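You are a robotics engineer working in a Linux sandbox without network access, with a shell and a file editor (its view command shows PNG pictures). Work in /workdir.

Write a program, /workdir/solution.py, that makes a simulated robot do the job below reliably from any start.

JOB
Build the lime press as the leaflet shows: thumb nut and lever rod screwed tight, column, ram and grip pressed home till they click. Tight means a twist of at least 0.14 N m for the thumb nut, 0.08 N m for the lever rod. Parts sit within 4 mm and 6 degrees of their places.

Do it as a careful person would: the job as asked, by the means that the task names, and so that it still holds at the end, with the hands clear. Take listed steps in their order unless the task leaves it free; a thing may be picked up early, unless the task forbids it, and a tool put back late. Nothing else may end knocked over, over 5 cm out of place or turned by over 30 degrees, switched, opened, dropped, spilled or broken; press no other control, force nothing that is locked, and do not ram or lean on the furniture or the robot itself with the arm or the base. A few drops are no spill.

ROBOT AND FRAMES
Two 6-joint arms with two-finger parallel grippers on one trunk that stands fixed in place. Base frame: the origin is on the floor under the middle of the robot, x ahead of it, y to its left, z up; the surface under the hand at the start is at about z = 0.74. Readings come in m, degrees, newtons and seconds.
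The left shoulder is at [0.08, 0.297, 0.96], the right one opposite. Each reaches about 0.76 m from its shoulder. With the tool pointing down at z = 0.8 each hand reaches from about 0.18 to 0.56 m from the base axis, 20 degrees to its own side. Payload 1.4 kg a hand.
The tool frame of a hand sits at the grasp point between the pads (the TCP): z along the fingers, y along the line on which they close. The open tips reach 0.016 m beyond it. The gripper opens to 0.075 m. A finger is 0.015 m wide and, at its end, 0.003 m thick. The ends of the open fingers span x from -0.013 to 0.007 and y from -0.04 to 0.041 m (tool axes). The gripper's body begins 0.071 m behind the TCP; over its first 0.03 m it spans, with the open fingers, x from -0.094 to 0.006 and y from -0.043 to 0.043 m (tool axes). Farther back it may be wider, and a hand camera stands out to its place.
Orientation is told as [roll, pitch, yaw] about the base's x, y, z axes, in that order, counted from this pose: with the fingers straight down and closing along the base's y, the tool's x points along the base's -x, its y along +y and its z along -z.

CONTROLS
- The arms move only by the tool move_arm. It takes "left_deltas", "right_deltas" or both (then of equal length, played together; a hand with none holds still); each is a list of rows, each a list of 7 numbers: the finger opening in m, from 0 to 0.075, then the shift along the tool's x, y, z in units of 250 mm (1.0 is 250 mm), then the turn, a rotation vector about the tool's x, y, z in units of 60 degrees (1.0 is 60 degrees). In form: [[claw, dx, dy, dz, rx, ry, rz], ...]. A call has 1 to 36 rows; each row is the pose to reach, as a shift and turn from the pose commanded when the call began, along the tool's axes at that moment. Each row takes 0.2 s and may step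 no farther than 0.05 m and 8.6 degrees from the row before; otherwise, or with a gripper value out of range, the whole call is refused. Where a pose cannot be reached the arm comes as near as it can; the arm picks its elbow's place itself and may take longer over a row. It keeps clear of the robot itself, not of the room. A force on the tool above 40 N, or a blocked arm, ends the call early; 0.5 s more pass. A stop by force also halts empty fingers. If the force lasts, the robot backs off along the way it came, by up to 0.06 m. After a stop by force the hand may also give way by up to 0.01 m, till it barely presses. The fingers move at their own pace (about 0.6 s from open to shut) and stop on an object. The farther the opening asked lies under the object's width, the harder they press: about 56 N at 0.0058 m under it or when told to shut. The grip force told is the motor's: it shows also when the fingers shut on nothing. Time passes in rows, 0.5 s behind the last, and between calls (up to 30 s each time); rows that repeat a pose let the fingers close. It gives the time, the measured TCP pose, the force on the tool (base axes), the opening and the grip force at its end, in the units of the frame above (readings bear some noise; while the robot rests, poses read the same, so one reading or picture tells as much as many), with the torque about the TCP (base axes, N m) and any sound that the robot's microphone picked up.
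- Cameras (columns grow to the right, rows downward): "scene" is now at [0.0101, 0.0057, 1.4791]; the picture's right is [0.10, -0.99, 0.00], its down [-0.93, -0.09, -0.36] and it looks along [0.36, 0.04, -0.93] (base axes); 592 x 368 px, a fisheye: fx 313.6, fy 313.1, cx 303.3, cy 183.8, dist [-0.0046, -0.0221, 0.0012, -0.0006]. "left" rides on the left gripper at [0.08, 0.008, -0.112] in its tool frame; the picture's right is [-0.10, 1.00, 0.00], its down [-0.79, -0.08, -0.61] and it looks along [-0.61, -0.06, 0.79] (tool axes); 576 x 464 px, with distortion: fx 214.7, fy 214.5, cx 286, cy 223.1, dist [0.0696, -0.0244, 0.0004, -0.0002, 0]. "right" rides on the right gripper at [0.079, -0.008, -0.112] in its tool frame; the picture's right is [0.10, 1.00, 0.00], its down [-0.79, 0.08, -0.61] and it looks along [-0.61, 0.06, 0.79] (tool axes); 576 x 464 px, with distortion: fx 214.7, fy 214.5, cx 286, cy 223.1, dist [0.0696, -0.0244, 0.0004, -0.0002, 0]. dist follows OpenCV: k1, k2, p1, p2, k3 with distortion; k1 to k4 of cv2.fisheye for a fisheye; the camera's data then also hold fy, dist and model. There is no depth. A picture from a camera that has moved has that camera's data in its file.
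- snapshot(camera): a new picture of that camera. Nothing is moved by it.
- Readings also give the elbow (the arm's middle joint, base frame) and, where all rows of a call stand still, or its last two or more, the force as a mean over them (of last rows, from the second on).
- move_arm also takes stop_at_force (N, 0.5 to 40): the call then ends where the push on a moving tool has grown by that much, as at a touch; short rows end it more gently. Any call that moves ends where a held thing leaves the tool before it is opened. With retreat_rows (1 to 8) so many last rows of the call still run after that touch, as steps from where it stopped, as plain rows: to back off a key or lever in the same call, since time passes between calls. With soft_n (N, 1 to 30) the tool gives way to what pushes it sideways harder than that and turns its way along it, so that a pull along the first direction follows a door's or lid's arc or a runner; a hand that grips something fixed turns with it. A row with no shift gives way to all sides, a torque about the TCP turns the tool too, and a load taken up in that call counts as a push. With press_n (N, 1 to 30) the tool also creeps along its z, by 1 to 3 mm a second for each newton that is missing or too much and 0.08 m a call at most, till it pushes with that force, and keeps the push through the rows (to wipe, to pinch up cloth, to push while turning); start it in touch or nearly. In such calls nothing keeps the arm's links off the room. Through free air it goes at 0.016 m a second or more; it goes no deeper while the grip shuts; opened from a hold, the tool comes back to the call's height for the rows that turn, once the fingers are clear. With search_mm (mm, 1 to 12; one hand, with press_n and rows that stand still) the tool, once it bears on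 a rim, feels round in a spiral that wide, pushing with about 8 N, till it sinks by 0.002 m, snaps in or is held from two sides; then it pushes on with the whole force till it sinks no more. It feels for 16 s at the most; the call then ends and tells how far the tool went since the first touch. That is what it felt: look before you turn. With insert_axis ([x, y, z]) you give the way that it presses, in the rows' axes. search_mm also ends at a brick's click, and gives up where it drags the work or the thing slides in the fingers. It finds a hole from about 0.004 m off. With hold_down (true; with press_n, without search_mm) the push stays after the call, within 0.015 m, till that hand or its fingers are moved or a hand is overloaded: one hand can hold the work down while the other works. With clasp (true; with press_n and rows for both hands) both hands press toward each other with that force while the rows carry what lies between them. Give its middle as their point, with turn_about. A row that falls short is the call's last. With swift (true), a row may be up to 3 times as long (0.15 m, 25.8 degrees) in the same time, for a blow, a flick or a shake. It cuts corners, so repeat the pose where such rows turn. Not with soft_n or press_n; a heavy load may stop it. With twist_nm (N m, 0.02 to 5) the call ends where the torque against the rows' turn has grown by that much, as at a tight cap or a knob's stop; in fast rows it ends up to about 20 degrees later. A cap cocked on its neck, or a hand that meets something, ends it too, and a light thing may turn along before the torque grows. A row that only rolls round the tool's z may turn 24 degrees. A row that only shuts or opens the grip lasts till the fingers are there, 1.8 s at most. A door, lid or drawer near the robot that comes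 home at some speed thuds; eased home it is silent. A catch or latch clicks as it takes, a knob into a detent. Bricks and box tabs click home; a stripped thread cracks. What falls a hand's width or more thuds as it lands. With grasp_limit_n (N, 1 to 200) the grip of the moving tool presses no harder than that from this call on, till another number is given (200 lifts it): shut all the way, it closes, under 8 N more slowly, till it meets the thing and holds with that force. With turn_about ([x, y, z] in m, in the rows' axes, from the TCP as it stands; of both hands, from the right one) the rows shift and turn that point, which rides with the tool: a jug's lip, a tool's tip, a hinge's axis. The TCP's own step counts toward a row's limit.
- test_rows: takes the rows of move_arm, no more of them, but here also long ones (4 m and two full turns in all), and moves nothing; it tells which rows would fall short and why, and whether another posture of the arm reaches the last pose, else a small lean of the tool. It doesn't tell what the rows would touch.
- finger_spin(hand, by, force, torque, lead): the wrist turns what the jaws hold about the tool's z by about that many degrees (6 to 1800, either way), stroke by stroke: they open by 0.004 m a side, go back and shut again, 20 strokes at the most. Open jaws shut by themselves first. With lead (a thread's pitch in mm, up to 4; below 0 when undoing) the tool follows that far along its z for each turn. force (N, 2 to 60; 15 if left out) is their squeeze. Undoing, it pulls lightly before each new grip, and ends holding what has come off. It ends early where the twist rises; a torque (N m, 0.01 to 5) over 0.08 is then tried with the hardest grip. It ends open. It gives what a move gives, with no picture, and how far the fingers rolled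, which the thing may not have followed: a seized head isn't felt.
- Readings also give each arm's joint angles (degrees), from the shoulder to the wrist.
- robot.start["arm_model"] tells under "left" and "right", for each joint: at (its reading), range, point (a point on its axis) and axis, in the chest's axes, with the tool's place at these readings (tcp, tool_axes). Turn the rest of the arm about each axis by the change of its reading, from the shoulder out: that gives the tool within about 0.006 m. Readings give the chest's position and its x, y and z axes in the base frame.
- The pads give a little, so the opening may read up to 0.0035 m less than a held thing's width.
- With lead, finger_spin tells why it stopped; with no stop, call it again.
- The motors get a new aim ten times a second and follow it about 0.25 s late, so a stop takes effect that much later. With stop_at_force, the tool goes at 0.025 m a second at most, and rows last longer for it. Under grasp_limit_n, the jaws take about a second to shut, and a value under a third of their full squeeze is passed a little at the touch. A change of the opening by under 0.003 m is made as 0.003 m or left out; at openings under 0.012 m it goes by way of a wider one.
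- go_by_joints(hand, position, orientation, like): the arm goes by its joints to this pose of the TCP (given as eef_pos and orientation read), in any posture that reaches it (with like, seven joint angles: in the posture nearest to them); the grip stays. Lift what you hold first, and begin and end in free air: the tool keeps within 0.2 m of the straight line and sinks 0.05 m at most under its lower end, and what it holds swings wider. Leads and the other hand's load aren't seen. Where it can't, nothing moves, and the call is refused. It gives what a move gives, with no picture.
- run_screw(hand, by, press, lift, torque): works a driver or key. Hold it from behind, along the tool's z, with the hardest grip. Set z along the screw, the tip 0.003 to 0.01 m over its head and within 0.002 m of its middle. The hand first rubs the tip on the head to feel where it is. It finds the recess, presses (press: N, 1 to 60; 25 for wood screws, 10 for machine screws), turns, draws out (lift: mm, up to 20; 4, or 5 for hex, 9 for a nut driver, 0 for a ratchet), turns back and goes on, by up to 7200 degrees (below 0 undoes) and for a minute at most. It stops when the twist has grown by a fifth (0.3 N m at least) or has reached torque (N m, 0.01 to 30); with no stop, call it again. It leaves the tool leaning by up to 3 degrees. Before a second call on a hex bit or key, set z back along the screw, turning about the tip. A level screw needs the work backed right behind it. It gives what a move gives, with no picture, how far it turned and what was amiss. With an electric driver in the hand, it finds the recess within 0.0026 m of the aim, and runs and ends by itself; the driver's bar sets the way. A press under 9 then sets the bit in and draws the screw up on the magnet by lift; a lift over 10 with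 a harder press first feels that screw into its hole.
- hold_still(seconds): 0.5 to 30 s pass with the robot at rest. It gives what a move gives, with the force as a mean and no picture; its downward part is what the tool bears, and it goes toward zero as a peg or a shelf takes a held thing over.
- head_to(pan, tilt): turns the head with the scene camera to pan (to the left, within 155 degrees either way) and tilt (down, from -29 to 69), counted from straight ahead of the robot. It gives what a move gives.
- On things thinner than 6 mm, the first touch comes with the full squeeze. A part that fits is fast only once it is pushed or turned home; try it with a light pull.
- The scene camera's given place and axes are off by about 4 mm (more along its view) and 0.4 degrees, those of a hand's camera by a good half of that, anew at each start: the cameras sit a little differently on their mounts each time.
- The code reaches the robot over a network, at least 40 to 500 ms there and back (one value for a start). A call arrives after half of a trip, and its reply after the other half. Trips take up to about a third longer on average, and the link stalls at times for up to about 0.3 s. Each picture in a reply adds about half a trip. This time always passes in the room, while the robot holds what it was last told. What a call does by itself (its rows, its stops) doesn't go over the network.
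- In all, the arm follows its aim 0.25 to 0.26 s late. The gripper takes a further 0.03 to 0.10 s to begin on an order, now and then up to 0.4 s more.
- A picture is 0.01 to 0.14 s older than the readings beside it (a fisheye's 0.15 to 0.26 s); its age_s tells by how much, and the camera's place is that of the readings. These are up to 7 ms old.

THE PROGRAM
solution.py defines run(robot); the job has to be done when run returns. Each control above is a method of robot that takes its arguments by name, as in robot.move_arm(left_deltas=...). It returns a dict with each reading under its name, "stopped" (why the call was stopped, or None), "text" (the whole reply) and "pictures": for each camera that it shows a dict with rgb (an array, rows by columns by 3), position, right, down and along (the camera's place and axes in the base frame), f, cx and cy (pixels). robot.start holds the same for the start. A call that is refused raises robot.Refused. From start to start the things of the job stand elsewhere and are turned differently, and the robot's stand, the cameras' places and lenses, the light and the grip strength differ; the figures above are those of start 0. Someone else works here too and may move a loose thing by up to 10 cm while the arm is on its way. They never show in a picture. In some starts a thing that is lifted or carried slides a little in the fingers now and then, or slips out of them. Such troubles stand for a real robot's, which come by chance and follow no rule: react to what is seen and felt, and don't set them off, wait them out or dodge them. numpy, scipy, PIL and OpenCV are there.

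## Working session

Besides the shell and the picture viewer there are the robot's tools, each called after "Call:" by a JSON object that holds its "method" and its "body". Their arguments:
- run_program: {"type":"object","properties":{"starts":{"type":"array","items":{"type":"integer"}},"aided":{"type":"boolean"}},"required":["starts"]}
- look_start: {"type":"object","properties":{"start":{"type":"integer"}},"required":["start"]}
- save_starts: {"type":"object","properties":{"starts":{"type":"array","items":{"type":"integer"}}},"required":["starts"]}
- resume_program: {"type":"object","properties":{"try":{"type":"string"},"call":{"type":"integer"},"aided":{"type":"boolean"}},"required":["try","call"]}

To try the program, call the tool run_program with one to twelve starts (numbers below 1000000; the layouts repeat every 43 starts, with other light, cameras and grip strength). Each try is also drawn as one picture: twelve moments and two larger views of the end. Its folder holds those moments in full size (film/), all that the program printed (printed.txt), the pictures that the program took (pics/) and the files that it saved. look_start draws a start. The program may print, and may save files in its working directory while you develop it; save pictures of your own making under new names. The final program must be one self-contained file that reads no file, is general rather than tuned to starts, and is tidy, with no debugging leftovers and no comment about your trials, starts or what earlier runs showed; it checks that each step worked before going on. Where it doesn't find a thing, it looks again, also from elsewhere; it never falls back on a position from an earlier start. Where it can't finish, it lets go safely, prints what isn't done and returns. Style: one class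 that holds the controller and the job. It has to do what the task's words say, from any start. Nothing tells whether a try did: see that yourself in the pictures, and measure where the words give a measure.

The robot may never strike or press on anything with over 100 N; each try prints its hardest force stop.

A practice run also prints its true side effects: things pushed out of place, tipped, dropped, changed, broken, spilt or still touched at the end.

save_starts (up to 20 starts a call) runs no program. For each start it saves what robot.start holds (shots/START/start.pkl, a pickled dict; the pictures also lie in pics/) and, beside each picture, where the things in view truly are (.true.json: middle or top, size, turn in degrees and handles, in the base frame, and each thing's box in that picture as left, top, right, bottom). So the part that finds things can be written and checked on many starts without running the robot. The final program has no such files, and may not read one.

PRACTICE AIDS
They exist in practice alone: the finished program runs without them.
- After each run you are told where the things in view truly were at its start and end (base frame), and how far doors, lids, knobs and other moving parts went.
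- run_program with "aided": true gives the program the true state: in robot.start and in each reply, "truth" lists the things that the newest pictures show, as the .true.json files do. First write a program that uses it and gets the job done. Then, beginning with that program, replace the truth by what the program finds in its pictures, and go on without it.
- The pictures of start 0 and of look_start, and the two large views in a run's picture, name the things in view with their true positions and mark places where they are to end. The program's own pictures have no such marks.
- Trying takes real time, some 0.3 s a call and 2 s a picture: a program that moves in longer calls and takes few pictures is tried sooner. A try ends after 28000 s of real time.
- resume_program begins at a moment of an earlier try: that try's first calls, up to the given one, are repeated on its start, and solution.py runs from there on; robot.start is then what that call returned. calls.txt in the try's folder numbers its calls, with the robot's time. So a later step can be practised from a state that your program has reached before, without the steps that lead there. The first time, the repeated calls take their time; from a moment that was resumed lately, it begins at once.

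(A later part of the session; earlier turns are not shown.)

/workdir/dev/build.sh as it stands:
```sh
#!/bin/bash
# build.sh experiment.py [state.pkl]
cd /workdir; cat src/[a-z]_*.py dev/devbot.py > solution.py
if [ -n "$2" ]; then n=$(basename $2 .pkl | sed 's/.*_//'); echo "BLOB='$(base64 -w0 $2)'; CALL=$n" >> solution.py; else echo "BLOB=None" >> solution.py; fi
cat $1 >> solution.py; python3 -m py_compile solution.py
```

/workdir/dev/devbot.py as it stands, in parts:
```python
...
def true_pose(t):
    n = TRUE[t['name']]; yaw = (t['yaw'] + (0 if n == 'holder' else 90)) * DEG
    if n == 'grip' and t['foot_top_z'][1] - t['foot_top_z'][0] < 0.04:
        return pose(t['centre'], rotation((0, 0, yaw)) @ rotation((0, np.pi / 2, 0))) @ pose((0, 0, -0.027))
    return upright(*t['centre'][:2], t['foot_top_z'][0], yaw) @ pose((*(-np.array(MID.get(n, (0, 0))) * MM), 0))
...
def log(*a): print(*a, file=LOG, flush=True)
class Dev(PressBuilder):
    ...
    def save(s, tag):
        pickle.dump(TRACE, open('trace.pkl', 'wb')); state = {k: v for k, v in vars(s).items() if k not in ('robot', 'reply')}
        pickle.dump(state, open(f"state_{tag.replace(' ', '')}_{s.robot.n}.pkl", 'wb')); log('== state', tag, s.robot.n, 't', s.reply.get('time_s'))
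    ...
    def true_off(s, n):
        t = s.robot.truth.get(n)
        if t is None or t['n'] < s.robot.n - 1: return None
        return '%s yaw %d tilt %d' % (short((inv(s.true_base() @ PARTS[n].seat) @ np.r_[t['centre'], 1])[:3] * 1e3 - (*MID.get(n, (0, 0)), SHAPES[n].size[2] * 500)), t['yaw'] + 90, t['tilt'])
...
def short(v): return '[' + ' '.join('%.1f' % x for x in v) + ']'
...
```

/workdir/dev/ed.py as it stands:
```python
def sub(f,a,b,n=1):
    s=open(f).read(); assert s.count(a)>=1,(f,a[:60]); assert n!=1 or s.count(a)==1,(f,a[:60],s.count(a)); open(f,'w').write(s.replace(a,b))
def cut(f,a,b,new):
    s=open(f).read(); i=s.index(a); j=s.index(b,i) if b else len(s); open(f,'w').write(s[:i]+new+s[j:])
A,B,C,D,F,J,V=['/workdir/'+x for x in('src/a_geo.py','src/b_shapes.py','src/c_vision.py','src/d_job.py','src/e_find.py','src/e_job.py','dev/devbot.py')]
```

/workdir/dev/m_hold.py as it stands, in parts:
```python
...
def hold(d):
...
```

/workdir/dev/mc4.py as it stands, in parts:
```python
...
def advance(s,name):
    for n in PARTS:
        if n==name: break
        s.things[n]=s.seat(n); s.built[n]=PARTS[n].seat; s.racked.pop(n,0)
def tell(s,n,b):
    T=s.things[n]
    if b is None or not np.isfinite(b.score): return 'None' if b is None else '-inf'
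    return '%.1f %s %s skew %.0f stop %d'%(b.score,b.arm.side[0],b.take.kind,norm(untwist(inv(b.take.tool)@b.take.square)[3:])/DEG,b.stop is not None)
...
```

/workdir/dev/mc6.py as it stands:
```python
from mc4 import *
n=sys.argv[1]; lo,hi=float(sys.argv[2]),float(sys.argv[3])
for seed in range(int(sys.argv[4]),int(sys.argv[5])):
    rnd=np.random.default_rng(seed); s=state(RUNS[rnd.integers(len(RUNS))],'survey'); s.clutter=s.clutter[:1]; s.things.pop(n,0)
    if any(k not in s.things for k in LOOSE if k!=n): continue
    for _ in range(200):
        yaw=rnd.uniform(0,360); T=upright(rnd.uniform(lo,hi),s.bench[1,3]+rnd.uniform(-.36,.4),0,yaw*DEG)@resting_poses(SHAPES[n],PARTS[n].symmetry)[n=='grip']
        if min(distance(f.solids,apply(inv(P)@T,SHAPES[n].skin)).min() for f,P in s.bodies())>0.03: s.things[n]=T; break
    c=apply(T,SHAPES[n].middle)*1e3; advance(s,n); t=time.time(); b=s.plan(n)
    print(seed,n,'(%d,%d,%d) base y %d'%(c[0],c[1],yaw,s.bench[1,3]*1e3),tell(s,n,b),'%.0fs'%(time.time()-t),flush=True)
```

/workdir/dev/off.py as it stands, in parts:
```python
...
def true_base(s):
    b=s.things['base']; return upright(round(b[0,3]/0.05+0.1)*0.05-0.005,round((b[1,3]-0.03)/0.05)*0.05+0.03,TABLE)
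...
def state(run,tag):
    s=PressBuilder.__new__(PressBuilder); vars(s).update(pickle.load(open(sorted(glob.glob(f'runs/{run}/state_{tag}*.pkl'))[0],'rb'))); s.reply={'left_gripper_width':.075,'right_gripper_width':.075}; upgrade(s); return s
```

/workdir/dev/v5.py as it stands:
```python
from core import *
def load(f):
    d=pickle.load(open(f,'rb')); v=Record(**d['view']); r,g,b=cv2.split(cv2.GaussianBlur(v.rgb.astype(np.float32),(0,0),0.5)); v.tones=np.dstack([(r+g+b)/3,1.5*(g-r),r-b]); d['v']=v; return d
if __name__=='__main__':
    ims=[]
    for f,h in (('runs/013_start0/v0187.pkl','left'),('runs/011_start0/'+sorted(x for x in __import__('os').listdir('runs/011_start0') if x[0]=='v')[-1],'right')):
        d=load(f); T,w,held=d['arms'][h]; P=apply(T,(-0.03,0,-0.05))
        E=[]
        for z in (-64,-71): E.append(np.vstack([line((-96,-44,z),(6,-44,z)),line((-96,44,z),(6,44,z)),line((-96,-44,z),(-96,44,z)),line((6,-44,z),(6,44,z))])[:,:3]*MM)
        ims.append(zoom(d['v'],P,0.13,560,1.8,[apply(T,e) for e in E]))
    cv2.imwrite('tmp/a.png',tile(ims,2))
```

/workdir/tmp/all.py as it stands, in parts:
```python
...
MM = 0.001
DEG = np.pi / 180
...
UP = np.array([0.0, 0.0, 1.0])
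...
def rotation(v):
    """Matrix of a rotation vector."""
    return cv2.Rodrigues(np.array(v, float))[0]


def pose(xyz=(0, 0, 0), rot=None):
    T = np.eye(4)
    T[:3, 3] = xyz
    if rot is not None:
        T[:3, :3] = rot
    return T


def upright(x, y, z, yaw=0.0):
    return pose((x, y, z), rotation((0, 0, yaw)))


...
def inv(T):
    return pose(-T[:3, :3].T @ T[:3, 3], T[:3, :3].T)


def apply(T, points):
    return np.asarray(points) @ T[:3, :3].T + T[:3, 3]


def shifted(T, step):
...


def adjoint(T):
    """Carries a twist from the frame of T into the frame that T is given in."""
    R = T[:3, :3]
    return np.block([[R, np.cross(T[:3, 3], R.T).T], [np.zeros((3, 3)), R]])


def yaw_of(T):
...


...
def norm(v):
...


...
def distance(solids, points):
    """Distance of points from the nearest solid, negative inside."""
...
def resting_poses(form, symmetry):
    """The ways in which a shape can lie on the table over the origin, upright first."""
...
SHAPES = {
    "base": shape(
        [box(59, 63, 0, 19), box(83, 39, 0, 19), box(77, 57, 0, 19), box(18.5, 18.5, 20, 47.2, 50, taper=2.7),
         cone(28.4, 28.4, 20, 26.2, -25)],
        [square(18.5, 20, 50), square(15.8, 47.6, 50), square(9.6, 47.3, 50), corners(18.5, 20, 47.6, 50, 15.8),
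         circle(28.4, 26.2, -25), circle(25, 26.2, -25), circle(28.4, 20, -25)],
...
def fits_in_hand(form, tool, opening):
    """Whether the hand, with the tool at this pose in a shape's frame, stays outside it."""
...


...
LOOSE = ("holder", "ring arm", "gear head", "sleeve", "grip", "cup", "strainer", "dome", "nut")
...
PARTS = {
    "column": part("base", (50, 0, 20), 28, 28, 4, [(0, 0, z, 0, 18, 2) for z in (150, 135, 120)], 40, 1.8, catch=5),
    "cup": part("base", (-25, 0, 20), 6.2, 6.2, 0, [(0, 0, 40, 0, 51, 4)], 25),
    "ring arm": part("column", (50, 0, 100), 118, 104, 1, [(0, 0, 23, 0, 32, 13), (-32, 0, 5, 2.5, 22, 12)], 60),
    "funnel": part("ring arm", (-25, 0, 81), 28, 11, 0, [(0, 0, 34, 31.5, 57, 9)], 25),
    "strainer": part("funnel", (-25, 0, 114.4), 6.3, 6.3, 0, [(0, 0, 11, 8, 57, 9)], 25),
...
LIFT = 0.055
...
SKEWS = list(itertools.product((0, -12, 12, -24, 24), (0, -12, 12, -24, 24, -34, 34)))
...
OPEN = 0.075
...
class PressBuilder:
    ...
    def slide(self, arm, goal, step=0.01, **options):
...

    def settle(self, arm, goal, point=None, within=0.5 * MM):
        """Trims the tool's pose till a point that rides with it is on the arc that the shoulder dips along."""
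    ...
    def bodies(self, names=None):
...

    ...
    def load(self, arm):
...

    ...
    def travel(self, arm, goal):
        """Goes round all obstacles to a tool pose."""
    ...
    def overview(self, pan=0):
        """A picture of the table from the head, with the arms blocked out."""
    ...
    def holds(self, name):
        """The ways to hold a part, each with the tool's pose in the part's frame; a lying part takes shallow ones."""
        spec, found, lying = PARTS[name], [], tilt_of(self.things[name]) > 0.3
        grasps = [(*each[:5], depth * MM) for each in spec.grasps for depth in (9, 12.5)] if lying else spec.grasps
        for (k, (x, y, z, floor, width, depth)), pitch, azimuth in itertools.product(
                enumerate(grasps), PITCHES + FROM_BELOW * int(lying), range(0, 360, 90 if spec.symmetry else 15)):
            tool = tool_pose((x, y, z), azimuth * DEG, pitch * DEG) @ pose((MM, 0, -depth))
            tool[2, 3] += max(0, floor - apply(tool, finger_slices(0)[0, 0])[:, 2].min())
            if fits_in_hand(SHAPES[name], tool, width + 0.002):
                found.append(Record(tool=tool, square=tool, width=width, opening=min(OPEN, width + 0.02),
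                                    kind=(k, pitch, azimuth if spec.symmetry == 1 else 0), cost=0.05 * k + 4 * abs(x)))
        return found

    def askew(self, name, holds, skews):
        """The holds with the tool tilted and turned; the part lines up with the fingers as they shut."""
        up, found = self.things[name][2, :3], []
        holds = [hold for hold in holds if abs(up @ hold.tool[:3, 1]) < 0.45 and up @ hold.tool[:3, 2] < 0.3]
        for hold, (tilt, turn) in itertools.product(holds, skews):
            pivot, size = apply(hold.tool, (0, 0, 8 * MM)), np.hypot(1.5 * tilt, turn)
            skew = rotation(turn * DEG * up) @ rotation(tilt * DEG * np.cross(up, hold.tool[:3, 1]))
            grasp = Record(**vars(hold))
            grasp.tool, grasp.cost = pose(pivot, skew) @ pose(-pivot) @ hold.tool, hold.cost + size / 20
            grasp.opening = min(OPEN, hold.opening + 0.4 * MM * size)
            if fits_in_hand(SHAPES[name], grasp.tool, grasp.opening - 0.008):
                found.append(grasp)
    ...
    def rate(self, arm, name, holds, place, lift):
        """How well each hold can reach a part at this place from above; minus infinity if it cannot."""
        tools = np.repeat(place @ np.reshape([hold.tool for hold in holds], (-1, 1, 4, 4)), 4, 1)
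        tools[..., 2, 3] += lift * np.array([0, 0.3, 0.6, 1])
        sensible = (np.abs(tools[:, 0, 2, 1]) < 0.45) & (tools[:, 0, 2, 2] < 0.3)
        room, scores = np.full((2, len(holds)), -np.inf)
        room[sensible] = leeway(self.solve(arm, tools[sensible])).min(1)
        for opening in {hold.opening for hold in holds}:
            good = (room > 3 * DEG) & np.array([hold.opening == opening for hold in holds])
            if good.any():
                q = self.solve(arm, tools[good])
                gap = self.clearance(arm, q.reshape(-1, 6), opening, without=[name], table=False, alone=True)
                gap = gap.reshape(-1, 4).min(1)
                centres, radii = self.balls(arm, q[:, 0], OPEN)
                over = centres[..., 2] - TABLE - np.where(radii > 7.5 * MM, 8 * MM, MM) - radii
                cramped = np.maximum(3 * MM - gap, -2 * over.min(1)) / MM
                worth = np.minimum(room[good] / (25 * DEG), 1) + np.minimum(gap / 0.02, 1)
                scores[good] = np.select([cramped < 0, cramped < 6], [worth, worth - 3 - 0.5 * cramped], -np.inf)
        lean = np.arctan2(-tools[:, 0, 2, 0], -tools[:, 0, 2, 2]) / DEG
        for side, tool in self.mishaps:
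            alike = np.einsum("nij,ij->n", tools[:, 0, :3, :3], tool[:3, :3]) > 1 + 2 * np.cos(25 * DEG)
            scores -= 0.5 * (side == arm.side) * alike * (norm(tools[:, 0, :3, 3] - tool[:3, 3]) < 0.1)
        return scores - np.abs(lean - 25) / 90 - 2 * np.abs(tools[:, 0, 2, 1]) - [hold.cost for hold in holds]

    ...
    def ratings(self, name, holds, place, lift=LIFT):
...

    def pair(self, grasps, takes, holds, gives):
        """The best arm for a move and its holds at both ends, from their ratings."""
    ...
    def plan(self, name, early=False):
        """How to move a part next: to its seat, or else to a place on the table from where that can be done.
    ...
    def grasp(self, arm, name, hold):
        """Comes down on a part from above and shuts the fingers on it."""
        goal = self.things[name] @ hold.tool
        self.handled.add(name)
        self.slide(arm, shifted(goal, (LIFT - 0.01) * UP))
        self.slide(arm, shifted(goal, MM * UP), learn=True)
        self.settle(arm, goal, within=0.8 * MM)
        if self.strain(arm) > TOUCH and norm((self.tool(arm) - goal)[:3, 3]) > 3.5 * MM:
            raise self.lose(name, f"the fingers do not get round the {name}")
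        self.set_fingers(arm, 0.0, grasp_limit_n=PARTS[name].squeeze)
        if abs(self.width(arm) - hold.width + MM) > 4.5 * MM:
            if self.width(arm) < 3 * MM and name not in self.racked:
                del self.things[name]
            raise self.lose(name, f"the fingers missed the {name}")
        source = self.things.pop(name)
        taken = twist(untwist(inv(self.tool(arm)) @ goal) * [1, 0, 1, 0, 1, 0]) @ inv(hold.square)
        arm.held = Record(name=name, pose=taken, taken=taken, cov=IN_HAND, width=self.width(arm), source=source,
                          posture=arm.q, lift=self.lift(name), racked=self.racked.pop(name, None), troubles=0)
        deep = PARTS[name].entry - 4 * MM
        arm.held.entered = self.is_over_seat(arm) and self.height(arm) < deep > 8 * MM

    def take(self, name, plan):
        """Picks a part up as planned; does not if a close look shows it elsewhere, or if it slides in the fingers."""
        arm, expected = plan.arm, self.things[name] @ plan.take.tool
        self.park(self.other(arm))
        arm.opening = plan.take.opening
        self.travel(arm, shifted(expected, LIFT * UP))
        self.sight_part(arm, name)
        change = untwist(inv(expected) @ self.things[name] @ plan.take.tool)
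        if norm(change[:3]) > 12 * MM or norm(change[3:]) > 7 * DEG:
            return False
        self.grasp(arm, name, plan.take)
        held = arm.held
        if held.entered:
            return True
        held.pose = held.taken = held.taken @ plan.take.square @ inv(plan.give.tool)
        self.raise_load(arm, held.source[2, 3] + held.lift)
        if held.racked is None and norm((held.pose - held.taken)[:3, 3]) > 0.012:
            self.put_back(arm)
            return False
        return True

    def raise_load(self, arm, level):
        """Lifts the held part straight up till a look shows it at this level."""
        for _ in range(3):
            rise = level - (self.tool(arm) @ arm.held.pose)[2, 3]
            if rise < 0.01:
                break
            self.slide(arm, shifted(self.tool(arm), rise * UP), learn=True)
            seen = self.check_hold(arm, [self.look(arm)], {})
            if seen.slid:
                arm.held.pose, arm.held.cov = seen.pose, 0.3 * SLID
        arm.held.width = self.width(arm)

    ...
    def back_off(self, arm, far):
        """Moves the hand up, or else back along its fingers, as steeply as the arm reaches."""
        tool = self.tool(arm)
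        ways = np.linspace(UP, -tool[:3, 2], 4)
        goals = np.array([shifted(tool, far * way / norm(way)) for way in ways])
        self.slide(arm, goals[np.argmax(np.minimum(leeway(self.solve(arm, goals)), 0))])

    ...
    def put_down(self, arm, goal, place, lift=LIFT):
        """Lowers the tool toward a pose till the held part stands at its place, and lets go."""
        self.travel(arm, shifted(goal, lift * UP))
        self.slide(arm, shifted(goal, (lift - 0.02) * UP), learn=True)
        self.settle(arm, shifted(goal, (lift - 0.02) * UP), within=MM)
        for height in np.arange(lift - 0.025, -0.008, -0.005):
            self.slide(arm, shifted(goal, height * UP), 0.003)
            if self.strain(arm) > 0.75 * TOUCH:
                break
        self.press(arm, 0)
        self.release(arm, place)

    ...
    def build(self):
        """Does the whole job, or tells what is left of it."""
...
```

```bash
cd /workdir/dev && cat > e50.py <<'EOF'
from ed import *
sub(A,'''def adjoint(T):''','''def raised(T, height):
    """Poses moved up by a height; next to the trunk, they also move away from it."""
    T = T.copy()
    T[..., 0, 3] += height * np.clip((0.22 - T[..., 0, 3]) / 0.1, 0, 0.3)
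    T[..., 2, 3] += height
    return T


def adjoint(T):''')
sub(J,'''        tools = np.repeat(place @ np.reshape([hold.tool for hold in holds], (-1, 1, 4, 4)), 4, 1)
        tools[..., 2, 3] += lift * np.array([0, 0.3, 0.6, 1])
''','''        tools = np.repeat(place @ np.reshape([hold.tool for hold in holds], (-1, 1, 4, 4)), 4, 1)
        tools = raised(tools, lift * np.array([0, 0.3, 0.6, 1]))
''')
sub(J,'''        self.slide(arm, shifted(goal, (LIFT - 0.01) * UP))
        self.slide(arm, shifted(goal, MM * UP), learn=True)''','''        self.slide(arm, raised(goal, LIFT - 0.01))
        self.slide(arm, raised(goal, MM), learn=True)''')
sub(J,"self.travel(arm, shifted(expected, LIFT * UP))","self.travel(arm, raised(expected, LIFT))")
sub(J,"self.slide(arm, shifted(self.tool(arm), rise * UP), learn=True)","self.slide(arm, raised(self.tool(arm), rise), learn=True)")
sub(J,'''        self.travel(arm, shifted(goal, lift * UP))
        self.slide(arm, shifted(goal, (lift - 0.02) * UP), learn=True)
        self.settle(arm, shifted(goal, (lift - 0.02) * UP), within=MM)''','''        self.travel(arm, raised(goal, lift))
        self.slide(arm, raised(goal, lift - 0.02), learn=True)
        self.settle(arm, raised(goal, lift - 0.02), within=MM)''')
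sub(J,"self.slide(arm, shifted(goal, height * UP), 0.003)","self.slide(arm, raised(goal, height), 0.003)")
sub(J,"ways = np.linspace(UP, -tool[:3, 2], 4)","ways = np.linspace((raised(tool, 1) - tool)[:3, 3], -tool[:3, 2], 4)")
sub(J,'''                                    kind=(k, pitch, azimuth if spec.symmetry == 1 else 0), cost=0.05 * k + 4 * abs(x)))
        return found
''','''                                    kind=(k, pitch, azimuth if spec.symmetry == 1 else 0), cost=0.05 * k + 4 * abs(x)))
        return found + (self.end_holds(name) if lying else [])

    def end_holds(self, name):
        """The ways to hold a short part by its two ends, which serve to move it on the table."""
        length, symmetry, found = SHAPES[name].size[2], PARTS[name].symmetry, []
        for side, azimuth in itertools.product((90, -90), range(0, 360, 15)):
            tool = upright(0, 0, length / 2, azimuth * DEG) @ pose(rot=rotation((side * DEG, 0, 0)))
            tool = tool @ pose((MM, 0, -10 * MM))
            if length < 0.06 and fits_in_hand(SHAPES[name], tool, length + 0.002):
                found.append(Record(tool=tool, square=tool, width=length, opening=min(OPEN, length + 0.02),
                                    kind=(side, symmetry and azimuth % (360 // symmetry)), cost=0.5))
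        return found
''')
EOF
python3 e50.py; cd ..; export OMP_NUM_THREADS=1 OPENBLAS_NUM_THREADS=1
(timeout 560 python3 dev/mc6.py grip .18 .21 0 30 > tmp/m1.txt 2>&1 &) ; timeout 280 python3 dev/mc6.py nut .18 .2 0 25 > tmp/m2.txt 2>&1;  timeout 280 python3 dev/mc6.py sleeve .182 .2 0 25 >> tmp/m2.txt 2>&1; timeout 100 python3 dev/mc4.py 7 44 11 19; cat tmp/m1.txt tmp/m2.txt | awk '{c[$2]++} $7<0.5 || $7=="-inf" || $2=="grip"{print} END{for(k in c)print k,c[k]}'
```

```text
7 nut (180,206) base y -64 | early None | turn 3.1 l (0, -22, 0) skew 0 stop 1
44 cup (189,274) base y -16 | early None | turn 1.0 l (0, -38, 0) skew 12 stop 0
11 grip (187,401) base y 40 | early None | turn 0.2 l (0, 255, 0) skew 24 stop 1
19 grip (186,-253) base y -21 | early None | turn 0.2 r (-90, 0) skew 12 stop 1
0 grip (181,-415,97) base y -67 1.9 r (90, 0) skew 0 stop 1 4s
1 grip (184,389,342) base y 28 3.0 l (0, 65, 0) skew 0 stop 0 1s
2 grip (204,-357,107) base y -67 2.4 r (90, 0) skew 0 stop 1 4s
3 grip (202,-197,57) base y 76 1.8 r (90, 0) skew 0 stop 1 4s
4 grip (209,-322,184) base y -24 2.7 r (0, 240, 0) skew 0 stop 1 3s
5 grip (195,-159,290) base y -16 1.6 r (-90, 0) skew 0 stop 1 2s
6 grip (198,232,355) base y 80 4.2 l (0, 55, 0) skew 0 stop 0 1s
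7 grip (203,-252,322) base y -64 3.3 r (0, 65, 0) skew 0 stop 0 1s
8 grip (191,-51,313) base y -24 2.9 r (0, 55, 0) skew 0 stop 0 1s
9 grip (207,425,257) base y 131 2.5 l (-90, 0) skew 0 stop 1 3s
10 grip (204,-119,74) base y 127 2.5 r (90, 0) skew 0 stop 1 4s
11 grip (198,-297,179) base y 40 2.7 r (0, 240, 0) skew 0 stop 1 3s
12 grip (186,72,125) base y -76 0.9 l (90, 0) skew 0 stop 1 2s
13 grip (204,-30,307) base y 130 2.9 r (0, 55, 0) skew 0 stop 0 1s
14 grip (196,198,230) base y -20 0.1 l (-90, 0) skew 12 stop 1 14s
15 grip (190,-245,293) base y 80 1.8 r (-90, 0) skew 0 stop 1 2s
16 grip (182,-155,155) base y -60 1.7 r (0, 255, 0) skew 12 stop 1 16s
17 grip (196,-104,57) base y -24 1.8 r (90, 0) skew 0 stop 1 4s
18 grip (188,-166,258) base y 130 2.4 r (-90, 0) skew 0 stop 1 2s
19 grip (188,-335,333) base y -21 1.8 r (0, 55, 0) skew 12 stop 0 9s
20 grip (183,167,166) base y 130 2.3 r (0, 255, 0) skew 0 stop 1 3s
21 grip (201,-310,218) base y -17 2.7 r (0, 255, 0) skew 0 stop 1 4s
22 grip (186,226,118) base y -19 0.9 l (90, 0) skew 0 stop 1 1s
23 grip (183,-141,230) base y 132 -0.3 r (-90, 0) skew 12 stop 1 8s
24 grip (197,430,203) base y 126 2.7 l (1, 255, 0) skew 0 stop 1 5s
25 grip (186,0,0) base y 80 3.7 l (1, 78, 0) skew 0 stop 0 1s
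26 grip (196,-193,60) base y 32 1.2 r (90, 0) skew 0 stop 1 2s
27 grip (183,-33,112) base y 80 1.2 l (90, 0) skew 0 stop 1 1s
28 grip (202,-352,318) base y -16 2.9 r (0, 65, 0) skew 0 stop 0 0s
29 grip (195,-77,182) base y 80 2.7 r (1, 255, 0) skew 0 stop 1 7s
 y 80 2.7 r (1, 255, 0) skew 0 stop 1 10s
14 sleeve (191,198,230) base y -20 0.4 l (0, -12, 0) skew 24 stop 1 2s
19 sleeve (186,-335,333) base y -21 -0.2 r (0, -38, 0) skew 24 stop 1 2s
22 sleeve (182,-16,218) base y -19 0.4 l (0, -12, 0) skew 24 stop 1 3s
23 sleeve (184,-141,230) base y 132 0.4 r (0, -12, 0) skew 24 stop 1 3s
80 1
nut 25
sleeve 25
grip 30
```

```bash
cd /workdir; export OMP_NUM_THREADS=1 OPENBLAS_NUM_THREADS=1
cat > dev/r32.py <<'EOF'
"""natural displacements seen so far"""
from off import *
for run in sorted(glob.glob('runs/02[6-9]_*')+glob.glob('runs/03[0-35]_*')):
    fs=sorted(glob.glob(run+'/v*.pkl')); first={}; done=set()
    if 'is not where it was' not in open(run+'/log.txt').read() and 'missed' not in open(run+'/log.txt').read(): continue
    for f in fs:
        d=pickle.load(open(f,'rb'))
        for n,t in d['truth'].items():
            if n in done or n=='leaflet': continue
            if any(a[2] and a[2]['name']==n for a in d['arms'].values()): done.add(n); continue
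            first.setdefault(n,t); m=np.array(t['centre'])-first[n]['centre']
            if norm(m)>0.025 and n not in d['state'].get('handled',()):
                done.add(n); T=true_pose(t); th=d['things']; W=th['base']@inv(true_base(Record(things=th)))
                g=min((distance(SHAPES[k].solids,apply(inv(P)@W@T,SHAPES[n].skin)).min(),k) for k,P in th.items() if k!=n)
                print(run[5:],n,short(np.array(t['centre'][:2])*1e3),short(m*1e3),'%.0f'%(t['yaw']-first[n]['yaw']),'gap %.0f %s'%(g[0]*1e3,g[1]))
EOF
timeout 500 python3 dev/r32.py
```

```text
029_start56 ring arm [475.0 201.0] [6.0 -94.0 0.0] -1 gap 81 leaflet
029_start59 ring arm [494.0 208.0] [9.0 57.0 0.0] 14 gap 33 leaflet
029_start6 nut [554.0 8.0] [31.0 -52.0 0.0] -3 gap 27 holder
030_start18 dome [238.0 -292.0] [-46.0 -36.0 0.0] 1 gap 86 nut
030_start45 nut [278.0 -63.0] [-24.0 78.0 0.0] 8 gap 71 base
030_start47 ring arm [551.0 404.0] [32.0 60.0 0.0] -5 gap 95 gear head
030_start51 ring arm [624.0 256.0] [-47.0 -67.0 0.0] 3 gap 63 leaflet
031_start102 sleeve [395.0 262.0] [28.0 43.0 0.0] 6 gap 154 gear head
031_start86 ring arm [422.0 233.0] [-43.0 62.0 0.0] -1 gap 40 gear head
031_start93 cup [344.0 0.0] [6.0 -85.0 0.0] 3 gap 53 base
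031_start96 gear head [494.0 339.0] [71.0 28.0 0.0] 2 gap 112 leaflet
032_start131 strainer [347.0 66.0] [48.0 31.0 0.0] -2 gap 53 base
032_start138 strainer [301.0 239.0] [-13.0 61.0 0.0] -2 gap 100 base
032_start98 cup [232.0 199.0] [5.0 58.0 0.0] -3 gap 61 base
032_start99 ring arm [416.0 219.0] [-53.0 -76.0 0.0] 8 gap 78 sleeve
033_start129 grip [266.0 -384.0] [-39.0 -80.0 0.0] 106 gap 133 holder
033_start134 strainer [308.0 219.0] [43.0 -35.0 0.0] 0 gap 29 nut
035_start66 strainer [303.0 205.0] [-29.0 82.0 0.0] -2 gap 25 gear head
035_start67 sleeve [231.0 -18.0] [24.0 -53.0 0.0] -15 gap 53 nut
035_start71 ring arm [604.0 246.0] [19.0 59.0 0.0] -10 gap 52 leaflet
035_start74 grip [460.0 -397.0] [75.0 -58.0 0.0] 73 gap 49 holder
```

```bash
cd /workdir; export OMP_NUM_THREADS=1 OPENBLAS_NUM_THREADS=1; cat > dev/mc7.py <<'EOF'
"""planner with one part displaced"""
from mc4 import *
ALL={int(r.split('start')[1])%43:r for r in sorted({f.split('/')[1] for f in glob.glob('runs/0[34]*/state_survey*')})}; ALL=list(ALL.values()); count=0
def moved_world(seed):
    rnd=np.random.default_rng(seed); s=state(ALL[rnd.integers(len(ALL))],'survey'); s.clutter=s.clutter[:1]; n=LOOSE[1:][seed%8]
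    if any(k not in s.things for k in LOOSE): return None,n
    T0=s.things.pop(n); advance(s,n)
    for _ in range(50):
        a=rnd.uniform(0,6.28); m=apply(T0,SHAPES[n].middle)*(1,1,0); T=upright(*(m[:2]+rnd.uniform(.05,.1)*np.array([np.cos(a),np.sin(a)])),0,rnd.uniform(0,6.28))@pose(-m)@T0
        P=apply(inv(s.bench)@T,SHAPES[n].skin)
        if P[:,0].min()>-0.232 and P[:,1].min()>-0.39 and P[:,1].max()<0.47 and min(distance(f.solids,apply(inv(Q)@T,SHAPES[n].skin)).min() for f,Q in s.bodies())>0.022: s.things[n]=T; return s,n
    return None,n
if __name__=='__main__':
  for seed in (range(int(sys.argv[1]),int(sys.argv[2])) if len(sys.argv)==3 else map(int,sys.argv[1:])):
    s,n=moved_world(seed)
    if s:
        c=apply(s.things[n],SHAPES[n].middle)*1e3; b=s.plan(n); count+=1
        g=min((distance(SHAPES[k].solids,apply(inv(P)@s.things[n],SHAPES[n].skin)).min(),k) for k,P in s.things.items() if k!=n)
        if b.score<0: print(count,seed,n,'(%d,%d,%d) base'%(c[0],c[1],yaw_of(s.things[n])/DEG),short(s.bench[:2,3]*1e3),'gap %.0f %s'%(g[0]*1e3,g[1]),tell(s,n,b),flush=True)
  print('done',count)
EOF
(timeout 570 python3 dev/mc7.py 0 200 > tmp/m1.txt 2>&1 &) ; timeout 570 python3 dev/mc7.py 200 400 > tmp/m2.txt 2>&1; sleep 3; cat tmp/m1.txt tmp/m2.txt
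```

```text
113 112 ring arm (744,363,0) base [502.5 82.9] gap 95 leaflet -inf
175 174 dome (814,-222,21) base [492.8 85.1] gap 61 leaflet -inf
done 200
done 200
```

```bash
cd /workdir; cat > dev/x17.py <<'EOF'
class Exiler(Dev):
    def exile(s, name):
        old = s.things[name]
        if apply(old, SHAPES[name].skin)[:, 0].min() < 0.18 or name in s.lost: return
        holds = s.holds(name); grasps = s.askew(name, holds, SKEWS[:1]); takes = s.ratings(name, grasps, old); edge = s.bench[0, 3] - 0.255
        for _ in range(600):
            T = upright(edge + s.dice.uniform(.03, .11), s.bench[1, 3] + s.dice.uniform(-.35, .4), 0, s.dice.uniform(0, 6.28)) @ resting_poses(SHAPES[name], PARTS[name].symmetry)[name == 'grip']
            if not 0.024 < apply(T, SHAPES[name].skin)[:, 0].min() - edge < 0.036 or min(distance(f.solids, apply(inv(P) @ T, SHAPES[name].skin)).min() for f, P in s.bodies()) < 0.028: continue
            plan = s.pair(grasps, takes, holds, s.ratings(name, holds, T))
            if plan.score > 0:
                if s.take(name, plan):
                    s.put_down(plan.arm, T @ inv(plan.arm.held.pose), T); s.things[name] = old; s.handled.discard(name); log('#### exiled', name, short(T[:2, 3] * 1e3), plan.take.kind)
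                return
    def install(s, name):
        if name in LOOSE and name not in s.exiled:
            s.exiled.add(name); s.exile(name)
        super().install(name)
import io
def run(robot):
    s = Exiler(robot); s.dice = np.random.default_rng(int(robot.start['pictures']['scene']['rgb'].sum())); s.exiled = set()
    out = io.StringIO()
    with contextlib.redirect_stdout(out):
        try: s.build()
        except Exception: log(traceback.format_exc()); print('CRASH')
    log(out.getvalue()); print('\n'.join(l[:150] for l in out.getvalue().split('\n') if l and 'where it was' not in l and 'tight at' not in l))
    s.save('end'); s.overview(); log('END', s.reply['time_s'], {n: s.true_off(n) for n in PARTS})
EOF
dev/build.sh dev/x17.py
```

```text
(no output)
```

Call:
{"method": "run_program", "body": {"starts": [34,35,39,33,37,41,42], "aided": true}}

```text
start 34: the program ran to its end; ended at 2411 s after 1184 calls; force stops 0; side effects: none; picture: runs/039_start34/film.png
truly, at the start (base frame, m): juice cup middle [0.238, 0.089, 0.767], turned 69.0 degrees; ring arm middle [0.422, 0.229, 0.757], turned 16.0 degrees; funnel middle [0.411, -0.177, 0.784], turned -101.0 degrees; strainer cone middle [0.243, 0.195, 0.752], turned -105.0 degrees; pressing dome middle [0.238, -0.279, 0.76], turned 128.0 degrees; spacer sleeve middle [0.337, 0.219, 0.759], turned 114.0 degrees; gear head middle [0.467, 0.388, 0.756], turned 151.0 degrees; square column middle [0.424, -0.112, 0.853], turned -101.0 degrees; thumb nut middle [0.237, -0.015, 0.749], turned 122.0 degrees; ram middle [0.4, -0.23, 0.797], turned -101.0 degrees; lever rod middle [0.392, -0.269, 0.803], turned -101.0 degrees; lever grip middle [0.222, -0.109, 0.752], turned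 4.0 degrees; parts holder middle [0.41, -0.183, 0.767], turned -101.0 degrees; press base middle [0.395, 0.08, 0.764], turned -90.0 degrees; crank middle [0.449, 0.668, 0.762], turned -82.0 degrees
truly, at the end (base frame, m): juice cup middle [0.37, 0.081, 0.787], turned -120.0 degrees; ring arm middle [0.399, 0.08, 0.856], turned -90.0 degrees; funnel middle [0.37, 0.079, 0.841], turned -168.0 degrees; strainer cone middle [0.37, 0.079, 0.867], turned -3.0 degrees; pressing dome middle [0.371, 0.08, 0.878], turned -64.0 degrees; gear head middle [0.409, 0.069, 0.927], turned -90.0 degrees; thumb nut middle [0.445, 0.08, 0.953], turned -36.0 degrees; ram middle [0.37, 0.08, 0.929], turned -150.0 degrees; lever grip middle [0.403, 0.054, 1.007], turned -160.0 degrees; crank middle [0.449, 0.668, 0.762], turned -82.0 degrees; bearing block middle [0.45, 0.775, 0.752], turned -84.0 degrees
Trouble: the left arm fell short: stopped in row 6 (left hand): the held thing left the tool; the commanded pose is now the measured one
The press is built.

start 35: the program ran to its end; ended at 2745 s after 1149 calls; force stops 0; side effects: none; picture: runs/039_start35/film.png
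truly, at the start (base frame, m): juice cup middle [0.314, 0.232, 0.767], turned -31.0 degrees; ring arm middle [0.451, 0.132, 0.757], turned -73.0 degrees; funnel middle [0.403, -0.267, 0.784], turned -76.0 degrees; strainer cone middle [0.233, 0.007, 0.752], turned 161.0 degrees; pressing dome middle [0.258, -0.179, 0.76], turned -118.0 degrees; spacer sleeve middle [0.341, 0.058, 0.759], turned -21.0 degrees; gear head middle [0.319, 0.33, 0.756], turned 82.0 degrees; square column middle [0.387, -0.203, 0.853], turned -76.0 degrees; thumb nut middle [0.187, -0.276, 0.749], turned 4.0 degrees; ram middle [0.416, -0.32, 0.797], turned -76.0 degrees; lever rod middle [0.426, -0.358, 0.803], turned -76.0 degrees; lever grip middle [0.269, -0.282, 0.752], turned 133.0 degrees; press base middle [0.395, -0.07, 0.764], turned -90.0 degrees; parts holder middle [0.404, -0.273, 0.767], turned -76.0 degrees; crank middle [0.449, 0.518, 0.762], turned -82.0 degrees; steel comb middle [0.549, 0.503, 0.781], turned -90.0 degrees
truly, at the end (base frame, m): juice cup middle [0.37, -0.07, 0.787], turned -77.0 degrees; ring arm middle [0.399, -0.07, 0.856], turned -90.0 degrees; funnel middle [0.371, -0.07, 0.841], turned -151.0 degrees; strainer cone middle [0.37, -0.071, 0.867], turned -91.0 degrees; pressing dome middle [0.371, -0.07, 0.878], turned 170.0 degrees; gear head middle [0.409, -0.081, 0.927], turned -90.0 degrees; square column middle [0.445, -0.07, 0.859], turned -90.0 degrees; thumb nut middle [0.445, -0.07, 0.953], turned 173.0 degrees; ram middle [0.37, -0.07, 0.929], turned 29.0 degrees; lever rod middle [0.404, -0.097, 0.972], turned 29.0 degrees; lever grip middle [0.403, -0.098, 1.007], turned 174.0 degrees; crank middle [0.449, 0.518, 0.762], turned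 -82.0 degrees; bearing block middle [0.45, 0.625, 0.752], turned -84.0 degrees; bearing block middle [0.45, 0.68, 0.752], turned -96.0 degrees; steel comb middle [0.549, 0.503, 0.781], turned -90.0 degrees; steel comb middle [0.549, 0.617, 0.781], turned -90.0 degrees
Trouble: the fingers missed the grip
The press is built.

start 39: the program ran to its end; ended at 2231 s after 1051 calls; force stops 0; side effects: none; picture: runs/039_start39/film.png
truly, at the start (base frame, m): juice cup middle [0.51, 0.269, 0.767], turned -160.0 degrees; ring arm middle [0.502, 0.367, 0.757], turned 95.0 degrees; funnel middle [0.469, -0.127, 0.784], turned -107.0 degrees; strainer cone middle [0.245, 0.194, 0.752], turned 175.0 degrees; pressing dome middle [0.338, -0.025, 0.76], turned -98.0 degrees; spacer sleeve middle [0.388, 0.459, 0.759], turned -69.0 degrees; gear head middle [0.504, 0.5, 0.756], turned 48.0 degrees; square column middle [0.489, -0.064, 0.853], turned -107.0 degrees; thumb nut middle [0.186, -0.081, 0.749], turned 125.0 degrees; ram middle [0.453, -0.179, 0.797], turned -107.0 degrees; lever rod middle [0.442, -0.217, 0.803], turned -107.0 degrees; lever grip middle [0.549, 0.114, 0.752], turned -168.0 degrees; press base middle [0.395, 0.13, 0.764], turned -90.0 degrees; parts holder middle [0.468, -0.133, 0.767], turned -107.0 degrees; crank middle [0.449, 0.718, 0.762], turned -82.0 degrees; leaflet middle [0.703, 0.231, 0.873], turned -89.0 degrees
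truly, at the end (base frame, m): juice cup middle [0.37, 0.129, 0.787], turned 1.0 degrees; ring arm middle [0.399, 0.131, 0.856], turned -91.0 degrees; funnel middle [0.371, 0.131, 0.841], turned -133.0 degrees; strainer cone middle [0.371, 0.131, 0.867], turned -105.0 degrees; pressing dome middle [0.371, 0.132, 0.878], turned -126.0 degrees; spacer sleeve middle [0.445, 0.13, 0.893], turned 179.0 degrees; gear head middle [0.409, 0.12, 0.927], turned -91.0 degrees; square column middle [0.445, 0.13, 0.859], turned -91.0 degrees; thumb nut middle [0.445, 0.13, 0.953], turned 120.0 degrees; ram middle [0.37, 0.132, 0.929], turned -150.0 degrees; lever rod middle [0.403, 0.104, 0.972], turned -76.0 degrees; lever grip middle [0.402, 0.103, 1.006], turned -114.0 degrees; crank middle [0.449, 0.718, 0.762], turned -82.0 degrees
Trouble: the fingers missed the grip
Trouble: the fingers missed the grip
The press is built.

start 33: the program ran to its end; ended at 2786 s after 1251 calls; force stops 0; side effects: none; picture: runs/039_start33/film.png
truly, at the start (base frame, m): juice cup middle [0.252, 0.201, 0.767], turned 125.0 degrees; ring arm middle [0.479, 0.274, 0.757], turned -112.0 degrees; funnel middle [0.5, -0.203, 0.784], turned -92.0 degrees; strainer cone middle [0.401, 0.445, 0.752], turned 140.0 degrees; pressing dome middle [0.386, -0.23, 0.76], turned -121.0 degrees; spacer sleeve middle [0.182, 0.174, 0.759], turned -178.0 degrees; gear head middle [0.268, 0.402, 0.756], turned -59.0 degrees; square column middle [0.502, -0.137, 0.853], turned -92.0 degrees; thumb nut middle [0.335, -0.089, 0.749], turned 60.0 degrees; ram middle [0.498, -0.257, 0.797], turned -92.0 degrees; lever rod middle [0.497, -0.297, 0.803], turned -92.0 degrees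; lever grip middle [0.224, 0.105, 0.752], turned -39.0 degrees; parts holder middle [0.5, -0.209, 0.767], turned -92.0 degrees; crank middle [0.449, 0.668, 0.762], turned -82.0 degrees; press base middle [0.395, 0.08, 0.764], turned -90.0 degrees; steel comb middle [0.549, 0.653, 0.781], turned -90.0 degrees
truly, at the end (base frame, m): juice cup middle [0.369, 0.08, 0.787], turned 37.0 degrees; ring arm middle [0.399, 0.08, 0.856], turned -90.0 degrees; funnel middle [0.37, 0.08, 0.841], turned -167.0 degrees; strainer cone middle [0.37, 0.08, 0.867], turned 37.0 degrees; pressing dome middle [0.371, 0.081, 0.878], turned -58.0 degrees; spacer sleeve middle [0.445, 0.08, 0.893], turned -90.0 degrees; gear head middle [0.409, 0.069, 0.927], turned -90.0 degrees; square column middle [0.445, 0.08, 0.859], turned -90.0 degrees; thumb nut middle [0.445, 0.08, 0.953], turned -39.0 degrees; ram middle [0.37, 0.081, 0.929], turned 0.0 degrees; lever rod middle [0.404, 0.053, 0.972], turned -1.0 degrees; lever grip middle [0.403, 0.052, 1.007], turned -110.0 degrees; crank middle [0.449, 0.668, 0.762], turned -82.0 degrees; bearing block middle [0.45, 0.775, 0.752], turned -84.0 degrees
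Trouble: no clear way for the right arm
Trouble: the right arm cannot reach that far
The press is built.

start 37: the program ran to its end; ended at 2479 s after 1086 calls; force stops 0; side effects: none; picture: runs/039_start37/film.png
truly, at the start (base frame, m): juice cup middle [0.251, 0.149, 0.767], turned 28.0 degrees; ring arm middle [0.526, 0.273, 0.757], turned 0.0 degrees; funnel middle [0.362, -0.189, 0.784], turned -109.0 degrees; strainer cone middle [0.294, 0.316, 0.752], turned 80.0 degrees; pressing dome middle [0.233, 0.055, 0.76], turned 42.0 degrees; spacer sleeve middle [0.304, 0.409, 0.759], turned -44.0 degrees; gear head middle [0.407, 0.313, 0.756], turned -12.0 degrees; square column middle [0.383, -0.127, 0.853], turned -109.0 degrees; thumb nut middle [0.33, 0.214, 0.749], turned -175.0 degrees; ram middle [0.345, -0.24, 0.797], turned -109.0 degrees; lever rod middle [0.332, -0.278, 0.803], turned -109.0 degrees; lever grip middle [0.238, -0.088, 0.752], turned 70.0 degrees; press base middle [0.395, 0.08, 0.764], turned -90.0 degrees; parts holder middle [0.36, -0.195, 0.767], turned -109.0 degrees; leaflet middle [0.688, 0.058, 0.873], turned -94.0 degrees
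truly, at the end (base frame, m): juice cup middle [0.37, 0.079, 0.787], turned -93.0 degrees; ring arm middle [0.399, 0.08, 0.856], turned -90.0 degrees; funnel middle [0.37, 0.08, 0.841], turned 179.0 degrees; strainer cone middle [0.37, 0.079, 0.867], turned 37.0 degrees; pressing dome middle [0.371, 0.081, 0.878], turned 157.0 degrees; spacer sleeve middle [0.445, 0.08, 0.893], turned 180.0 degrees; gear head middle [0.409, 0.07, 0.927], turned -90.0 degrees; square column middle [0.445, 0.08, 0.859], turned -90.0 degrees; thumb nut middle [0.445, 0.08, 0.953], turned 45.0 degrees; ram middle [0.37, 0.081, 0.929], turned -135.0 degrees; lever rod middle [0.404, 0.053, 0.973], turned -1.0 degrees; lever grip middle [0.403, 0.053, 1.007], turned -159.0 degrees; crank middle [0.449, 0.668, 0.762], turned -82.0 degrees; bearing block middle [0.45, 0.775, 0.752], turned -84.0 degrees
Trouble: the fingers missed the grip
The press is built.

start 41: the program ran to its end; ended at 2383 s after 1158 calls; force stops 0; side effects: none; picture: runs/039_start41/film.png
truly, at the start (base frame, m): juice cup middle [0.27, -0.087, 0.767], turned -79.0 degrees; ring arm middle [0.483, 0.359, 0.757], turned 172.0 degrees; funnel middle [0.442, -0.166, 0.784], turned -84.0 degrees; strainer cone middle [0.339, 0.476, 0.752], turned 163.0 degrees; pressing dome middle [0.253, 0.009, 0.76], turned 24.0 degrees; spacer sleeve middle [0.489, -0.03, 0.759], turned -92.0 degrees; gear head middle [0.368, 0.341, 0.756], turned 138.0 degrees; square column middle [0.435, -0.1, 0.853], turned -84.0 degrees; thumb nut middle [0.294, -0.202, 0.749], turned 154.0 degrees; ram middle [0.448, -0.22, 0.797], turned -84.0 degrees; lever rod middle [0.452, -0.259, 0.803], turned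 -84.0 degrees; lever grip middle [0.208, -0.271, 0.752], turned 88.0 degrees; press base middle [0.395, 0.08, 0.764], turned -90.0 degrees; parts holder middle [0.443, -0.172, 0.767], turned -84.0 degrees
truly, at the end (base frame, m): juice cup middle [0.369, 0.08, 0.787], turned 132.0 degrees; ring arm middle [0.399, 0.08, 0.856], turned -89.0 degrees; funnel middle [0.37, 0.079, 0.841], turned -29.0 degrees; strainer cone middle [0.37, 0.079, 0.867], turned 88.0 degrees; pressing dome middle [0.371, 0.08, 0.878], turned -144.0 degrees; gear head middle [0.409, 0.069, 0.927], turned -89.0 degrees; square column middle [0.445, 0.08, 0.859], turned 1.0 degrees; thumb nut middle [0.445, 0.08, 0.953], turned -171.0 degrees; ram middle [0.37, 0.08, 0.929], turned 1.0 degrees; lever rod middle [0.404, 0.053, 0.973], turned 16.0 degrees; lever grip middle [0.403, 0.053, 1.007], turned -132.0 degrees; crank middle [0.449, 0.668, 0.762], turned -82.0 degrees; bearing block middle [0.45, 0.775, 0.752], turned -84.0 degrees
The press is built.

start 42: the program ran to its end; ended at 1736 s after 697 calls; force stops 0; side effects: none; picture: runs/039_start42/film.png
truly, at the start (base frame, m): juice cup middle [0.532, 0.041, 0.767], turned -169.0 degrees; ring arm middle [0.51, 0.241, 0.757], turned -174.0 degrees; funnel middle [0.483, -0.281, 0.784], turned -80.0 degrees; strainer cone middle [0.226, 0.329, 0.752], turned -79.0 degrees; pressing dome middle [0.278, -0.274, 0.76], turned -135.0 degrees; spacer sleeve middle [0.482, 0.377, 0.759], turned 143.0 degrees; gear head middle [0.353, 0.247, 0.756], turned 44.0 degrees; square column middle [0.471, -0.216, 0.853], turned -80.0 degrees; thumb nut middle [0.293, -0.158, 0.749], turned -157.0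 degrees; ram middle [0.492, -0.334, 0.797], turned -80.0 degrees; lever rod middle [0.498, -0.374, 0.803], turned -80.0 degrees; lever grip middle [0.202, -0.089, 0.752], turned -144.0 degrees; parts holder middle [0.484, -0.287, 0.767], turned -80.0 degrees; press base middle [0.395, -0.02, 0.764], turned -90.0 degrees
truly, at the end (base frame, m): juice cup middle [0.369, -0.02, 0.787], turned -97.0 degrees; ring arm middle [0.399, -0.02, 0.856], turned -90.0 degrees; funnel middle [0.37, -0.02, 0.841], turned -30.0 degrees; strainer cone middle [0.369, -0.02, 0.867], turned 40.0 degrees; pressing dome middle [0.37, -0.018, 0.878], turned -80.0 degrees; gear head middle [0.409, -0.031, 0.927], turned -90.0 degrees; thumb nut middle [0.18, -0.349, 0.749], turned -84.0 degrees; ram middle [0.492, -0.334, 0.797], turned -80.0 degrees; lever rod middle [0.498, -0.374, 0.803], turned -80.0 degrees; lever grip middle [0.207, -0.106, 0.752], turned -71.0 degrees; crank middle [0.449, 0.568, 0.762], turned -82.0 degrees; bearing block middle [0.45, 0.675, 0.752], turned -84.0 degrees; bearing block middle [0.45, 0.73, 0.752], turned -96.0 degrees; steel comb middle [0.549, 0.553, 0.781], turned -90.0 degrees
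Trouble: the fingers missed the nut
Trouble: no clear way for the left arm
Trouble: the fingers missed the nut
Trouble: no clear way for the left arm
Trouble: the fingers missed the nut
Trouble: no clear way for the right arm
Giving up, because the fingers missed the nut. Not fitted: nut, ram, rod, grip
```

```bash
cd /workdir; cp -r src bak/src_039; grep -c exiled runs/039*/log.txt; grep -h ">>" runs/039*/log.txt | grep -v "allow a turn\|snap" | cut -c1-200 | head -20; for r in 42; do sed -n '/exiled nut/,$p' runs/039_start$r/log.txt | grep -v "allow a turn\|== state" | cut -c1-190 | head -50; done
```

```text
runs/039_start33/log.txt:7
runs/039_start34/log.txt:7
runs/039_start35/log.txt:6
runs/039_start37/log.txt:6
runs/039_start39/log.txt:5
runs/039_start41/log.txt:6
runs/039_start42/log.txt:5
   >> 297 ['heard: thud', 'stopped in row 6 (left hand): the held thing left the tool; the commanded pose is now the measured one']
   >> 977 ["right hand out of reach, approached as far as the arm can: row 1 (row 1: the arm can't take that pose from this posture; short by 0.0 m and 3.0 degrees)"]
   >> 1098 ["right hand out of reach, approached as far as the arm can: row 1 (row 1: the arm can't take that pose from this posture; short by 0.0 m and 3.0 degrees)"]
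#### exiled nut [176.4 -345.4] (0, -30, 0)
--- nut  right (0, 25, 0) score 4.7 stop None cpu 0.4 t 1359.1
   part 607 nut error [113.2 190.2 -0.3] -> [113.2 190.2 -0.3] P55/287 nu12/104
!!! trouble 607 the nut is not where it was
   search nut 607 [113.2 190.2 -0.3]
   found [30.8 266.0 -0.3] tilt 0 true tilt 0 nut~0.14 nut~0.23 nut~0.42 nut~0.29
--- nut  left (0, -12, 0) score 3.2 stop [273.1 183.1 0.0 0.0] cpu 0.9 t 1406.1
   part 620 nut error [30.8 266.0 -0.3] -> [30.8 266.0 -0.3] P0/0 nu60/17
!!! trouble 624 the fingers missed the nut
   search nut 626 [30.8 266.0 -0.3]
   found [6.6 254.3 -0.3] tilt 180 true tilt 0 nut~0.07 nut~0.39 nut~0.32 nut~0.42 nut~0.37 nut~0.41 nut~0.22 nut~0.34 nut~0.31 nut~0.37
   SKEW [0.1 0.8 0.0 6.0 0.0 -10.4]
--- nut  left (1, 150, 0) score -1.1 stop [273.1 191.5 105.0 90.0] cpu 70.5 t 1472.3
!!! trouble 635 no clear way for the left arm
   SKEW [0.1 0.8 0.0 6.0 0.0 -10.4]
--- nut  left (1, 150, 0) score -1.1 stop [273.1 191.5 105.0 90.0] cpu 69.3 t 1472.3
   part 638 nut error [6.6 254.3 -0.3] -> [5.0 256.2 -0.1] P0/0 nu31/73 P0/0 nu36/54
!!! trouble 641 the fingers missed the nut
   search nut 643 [5.0 256.2 -0.1]
!!! trouble 643 no clear way for the left arm
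   search nut 643 [5.0 256.2 -0.1]
   found [34.8 261.2 -0.3] tilt 180 true tilt 0 nut~0.00 nut~0.00 nut~0.38 nut~0.35 nut~0.38 nut~0.00 nut~0.43 nut~0.00 nut~0.47 nut~0.39
--- nut  right (0, 165, 0) score -1.2 stop [273.1 183.1 180.0 180.0] cpu 163.2 t 1567.1
   part 655 nut error [34.8 261.2 -0.3] -> [35.5 260.5 -0.4] P65/41 nu37/48 P65/41 nu38/48
!!! trouble 666 the fingers missed the nut
   search nut 668 [35.5 260.5 -0.4]old
!!! trouble 668 no clear way for the right arm
   search nut 669 [35.5 260.5 -0.4]old
   found [6.8 240.0 -0.3] tilt 180 true tilt 0 nut~0.31 nut~0.32 nut~0.30 nut~0.28 nut~0.28 nut~0.32 nut~0.31 nut~0.25 nut~0.34 nut~0.30
   SKEW [0.2 -0.8 0.0 -6.2 0.0 23.2]
--- nut  left (0, 165, 0) score -3.0 stop [273.1 183.1 180.0 180.0] cpu 132.7 t 1670.0
   part 683 nut error [6.8 240.0 -0.3] -> [7.8 238.2 -0.4] P0/0 nu31/78 P0/0 nu31/77
Trouble: the cup is not where it was
Trouble: the ring arm is not where it was
Trouble: the strainer is not where it was
Trouble: the dome is not where it was
Trouble: the gear head is not where it was
Trouble: the nut is not where it was
Trouble: the fingers missed the nut
Trouble: no clear way for the left arm
Trouble: the fingers missed the nut
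Trouble: no clear way for the left arm
Trouble: the fingers missed the nut
Trouble: no clear way for the right arm
Giving up, because the fingers missed the nut. Not fitted: nut, ram, rod, grip

END 1735.6 {'column': None, 'cup': '[-1.0 0.0 0.0] yaw -7 tilt 0', 'ring arm': '[0.0 0.0 -1.0] yaw 0 tilt 1', 'funnel': '[0.0 0.0 0.0] yaw 60 tilt 1', 'strainer': '[-1.0 0.0 -0.2] yaw 130 ti
```

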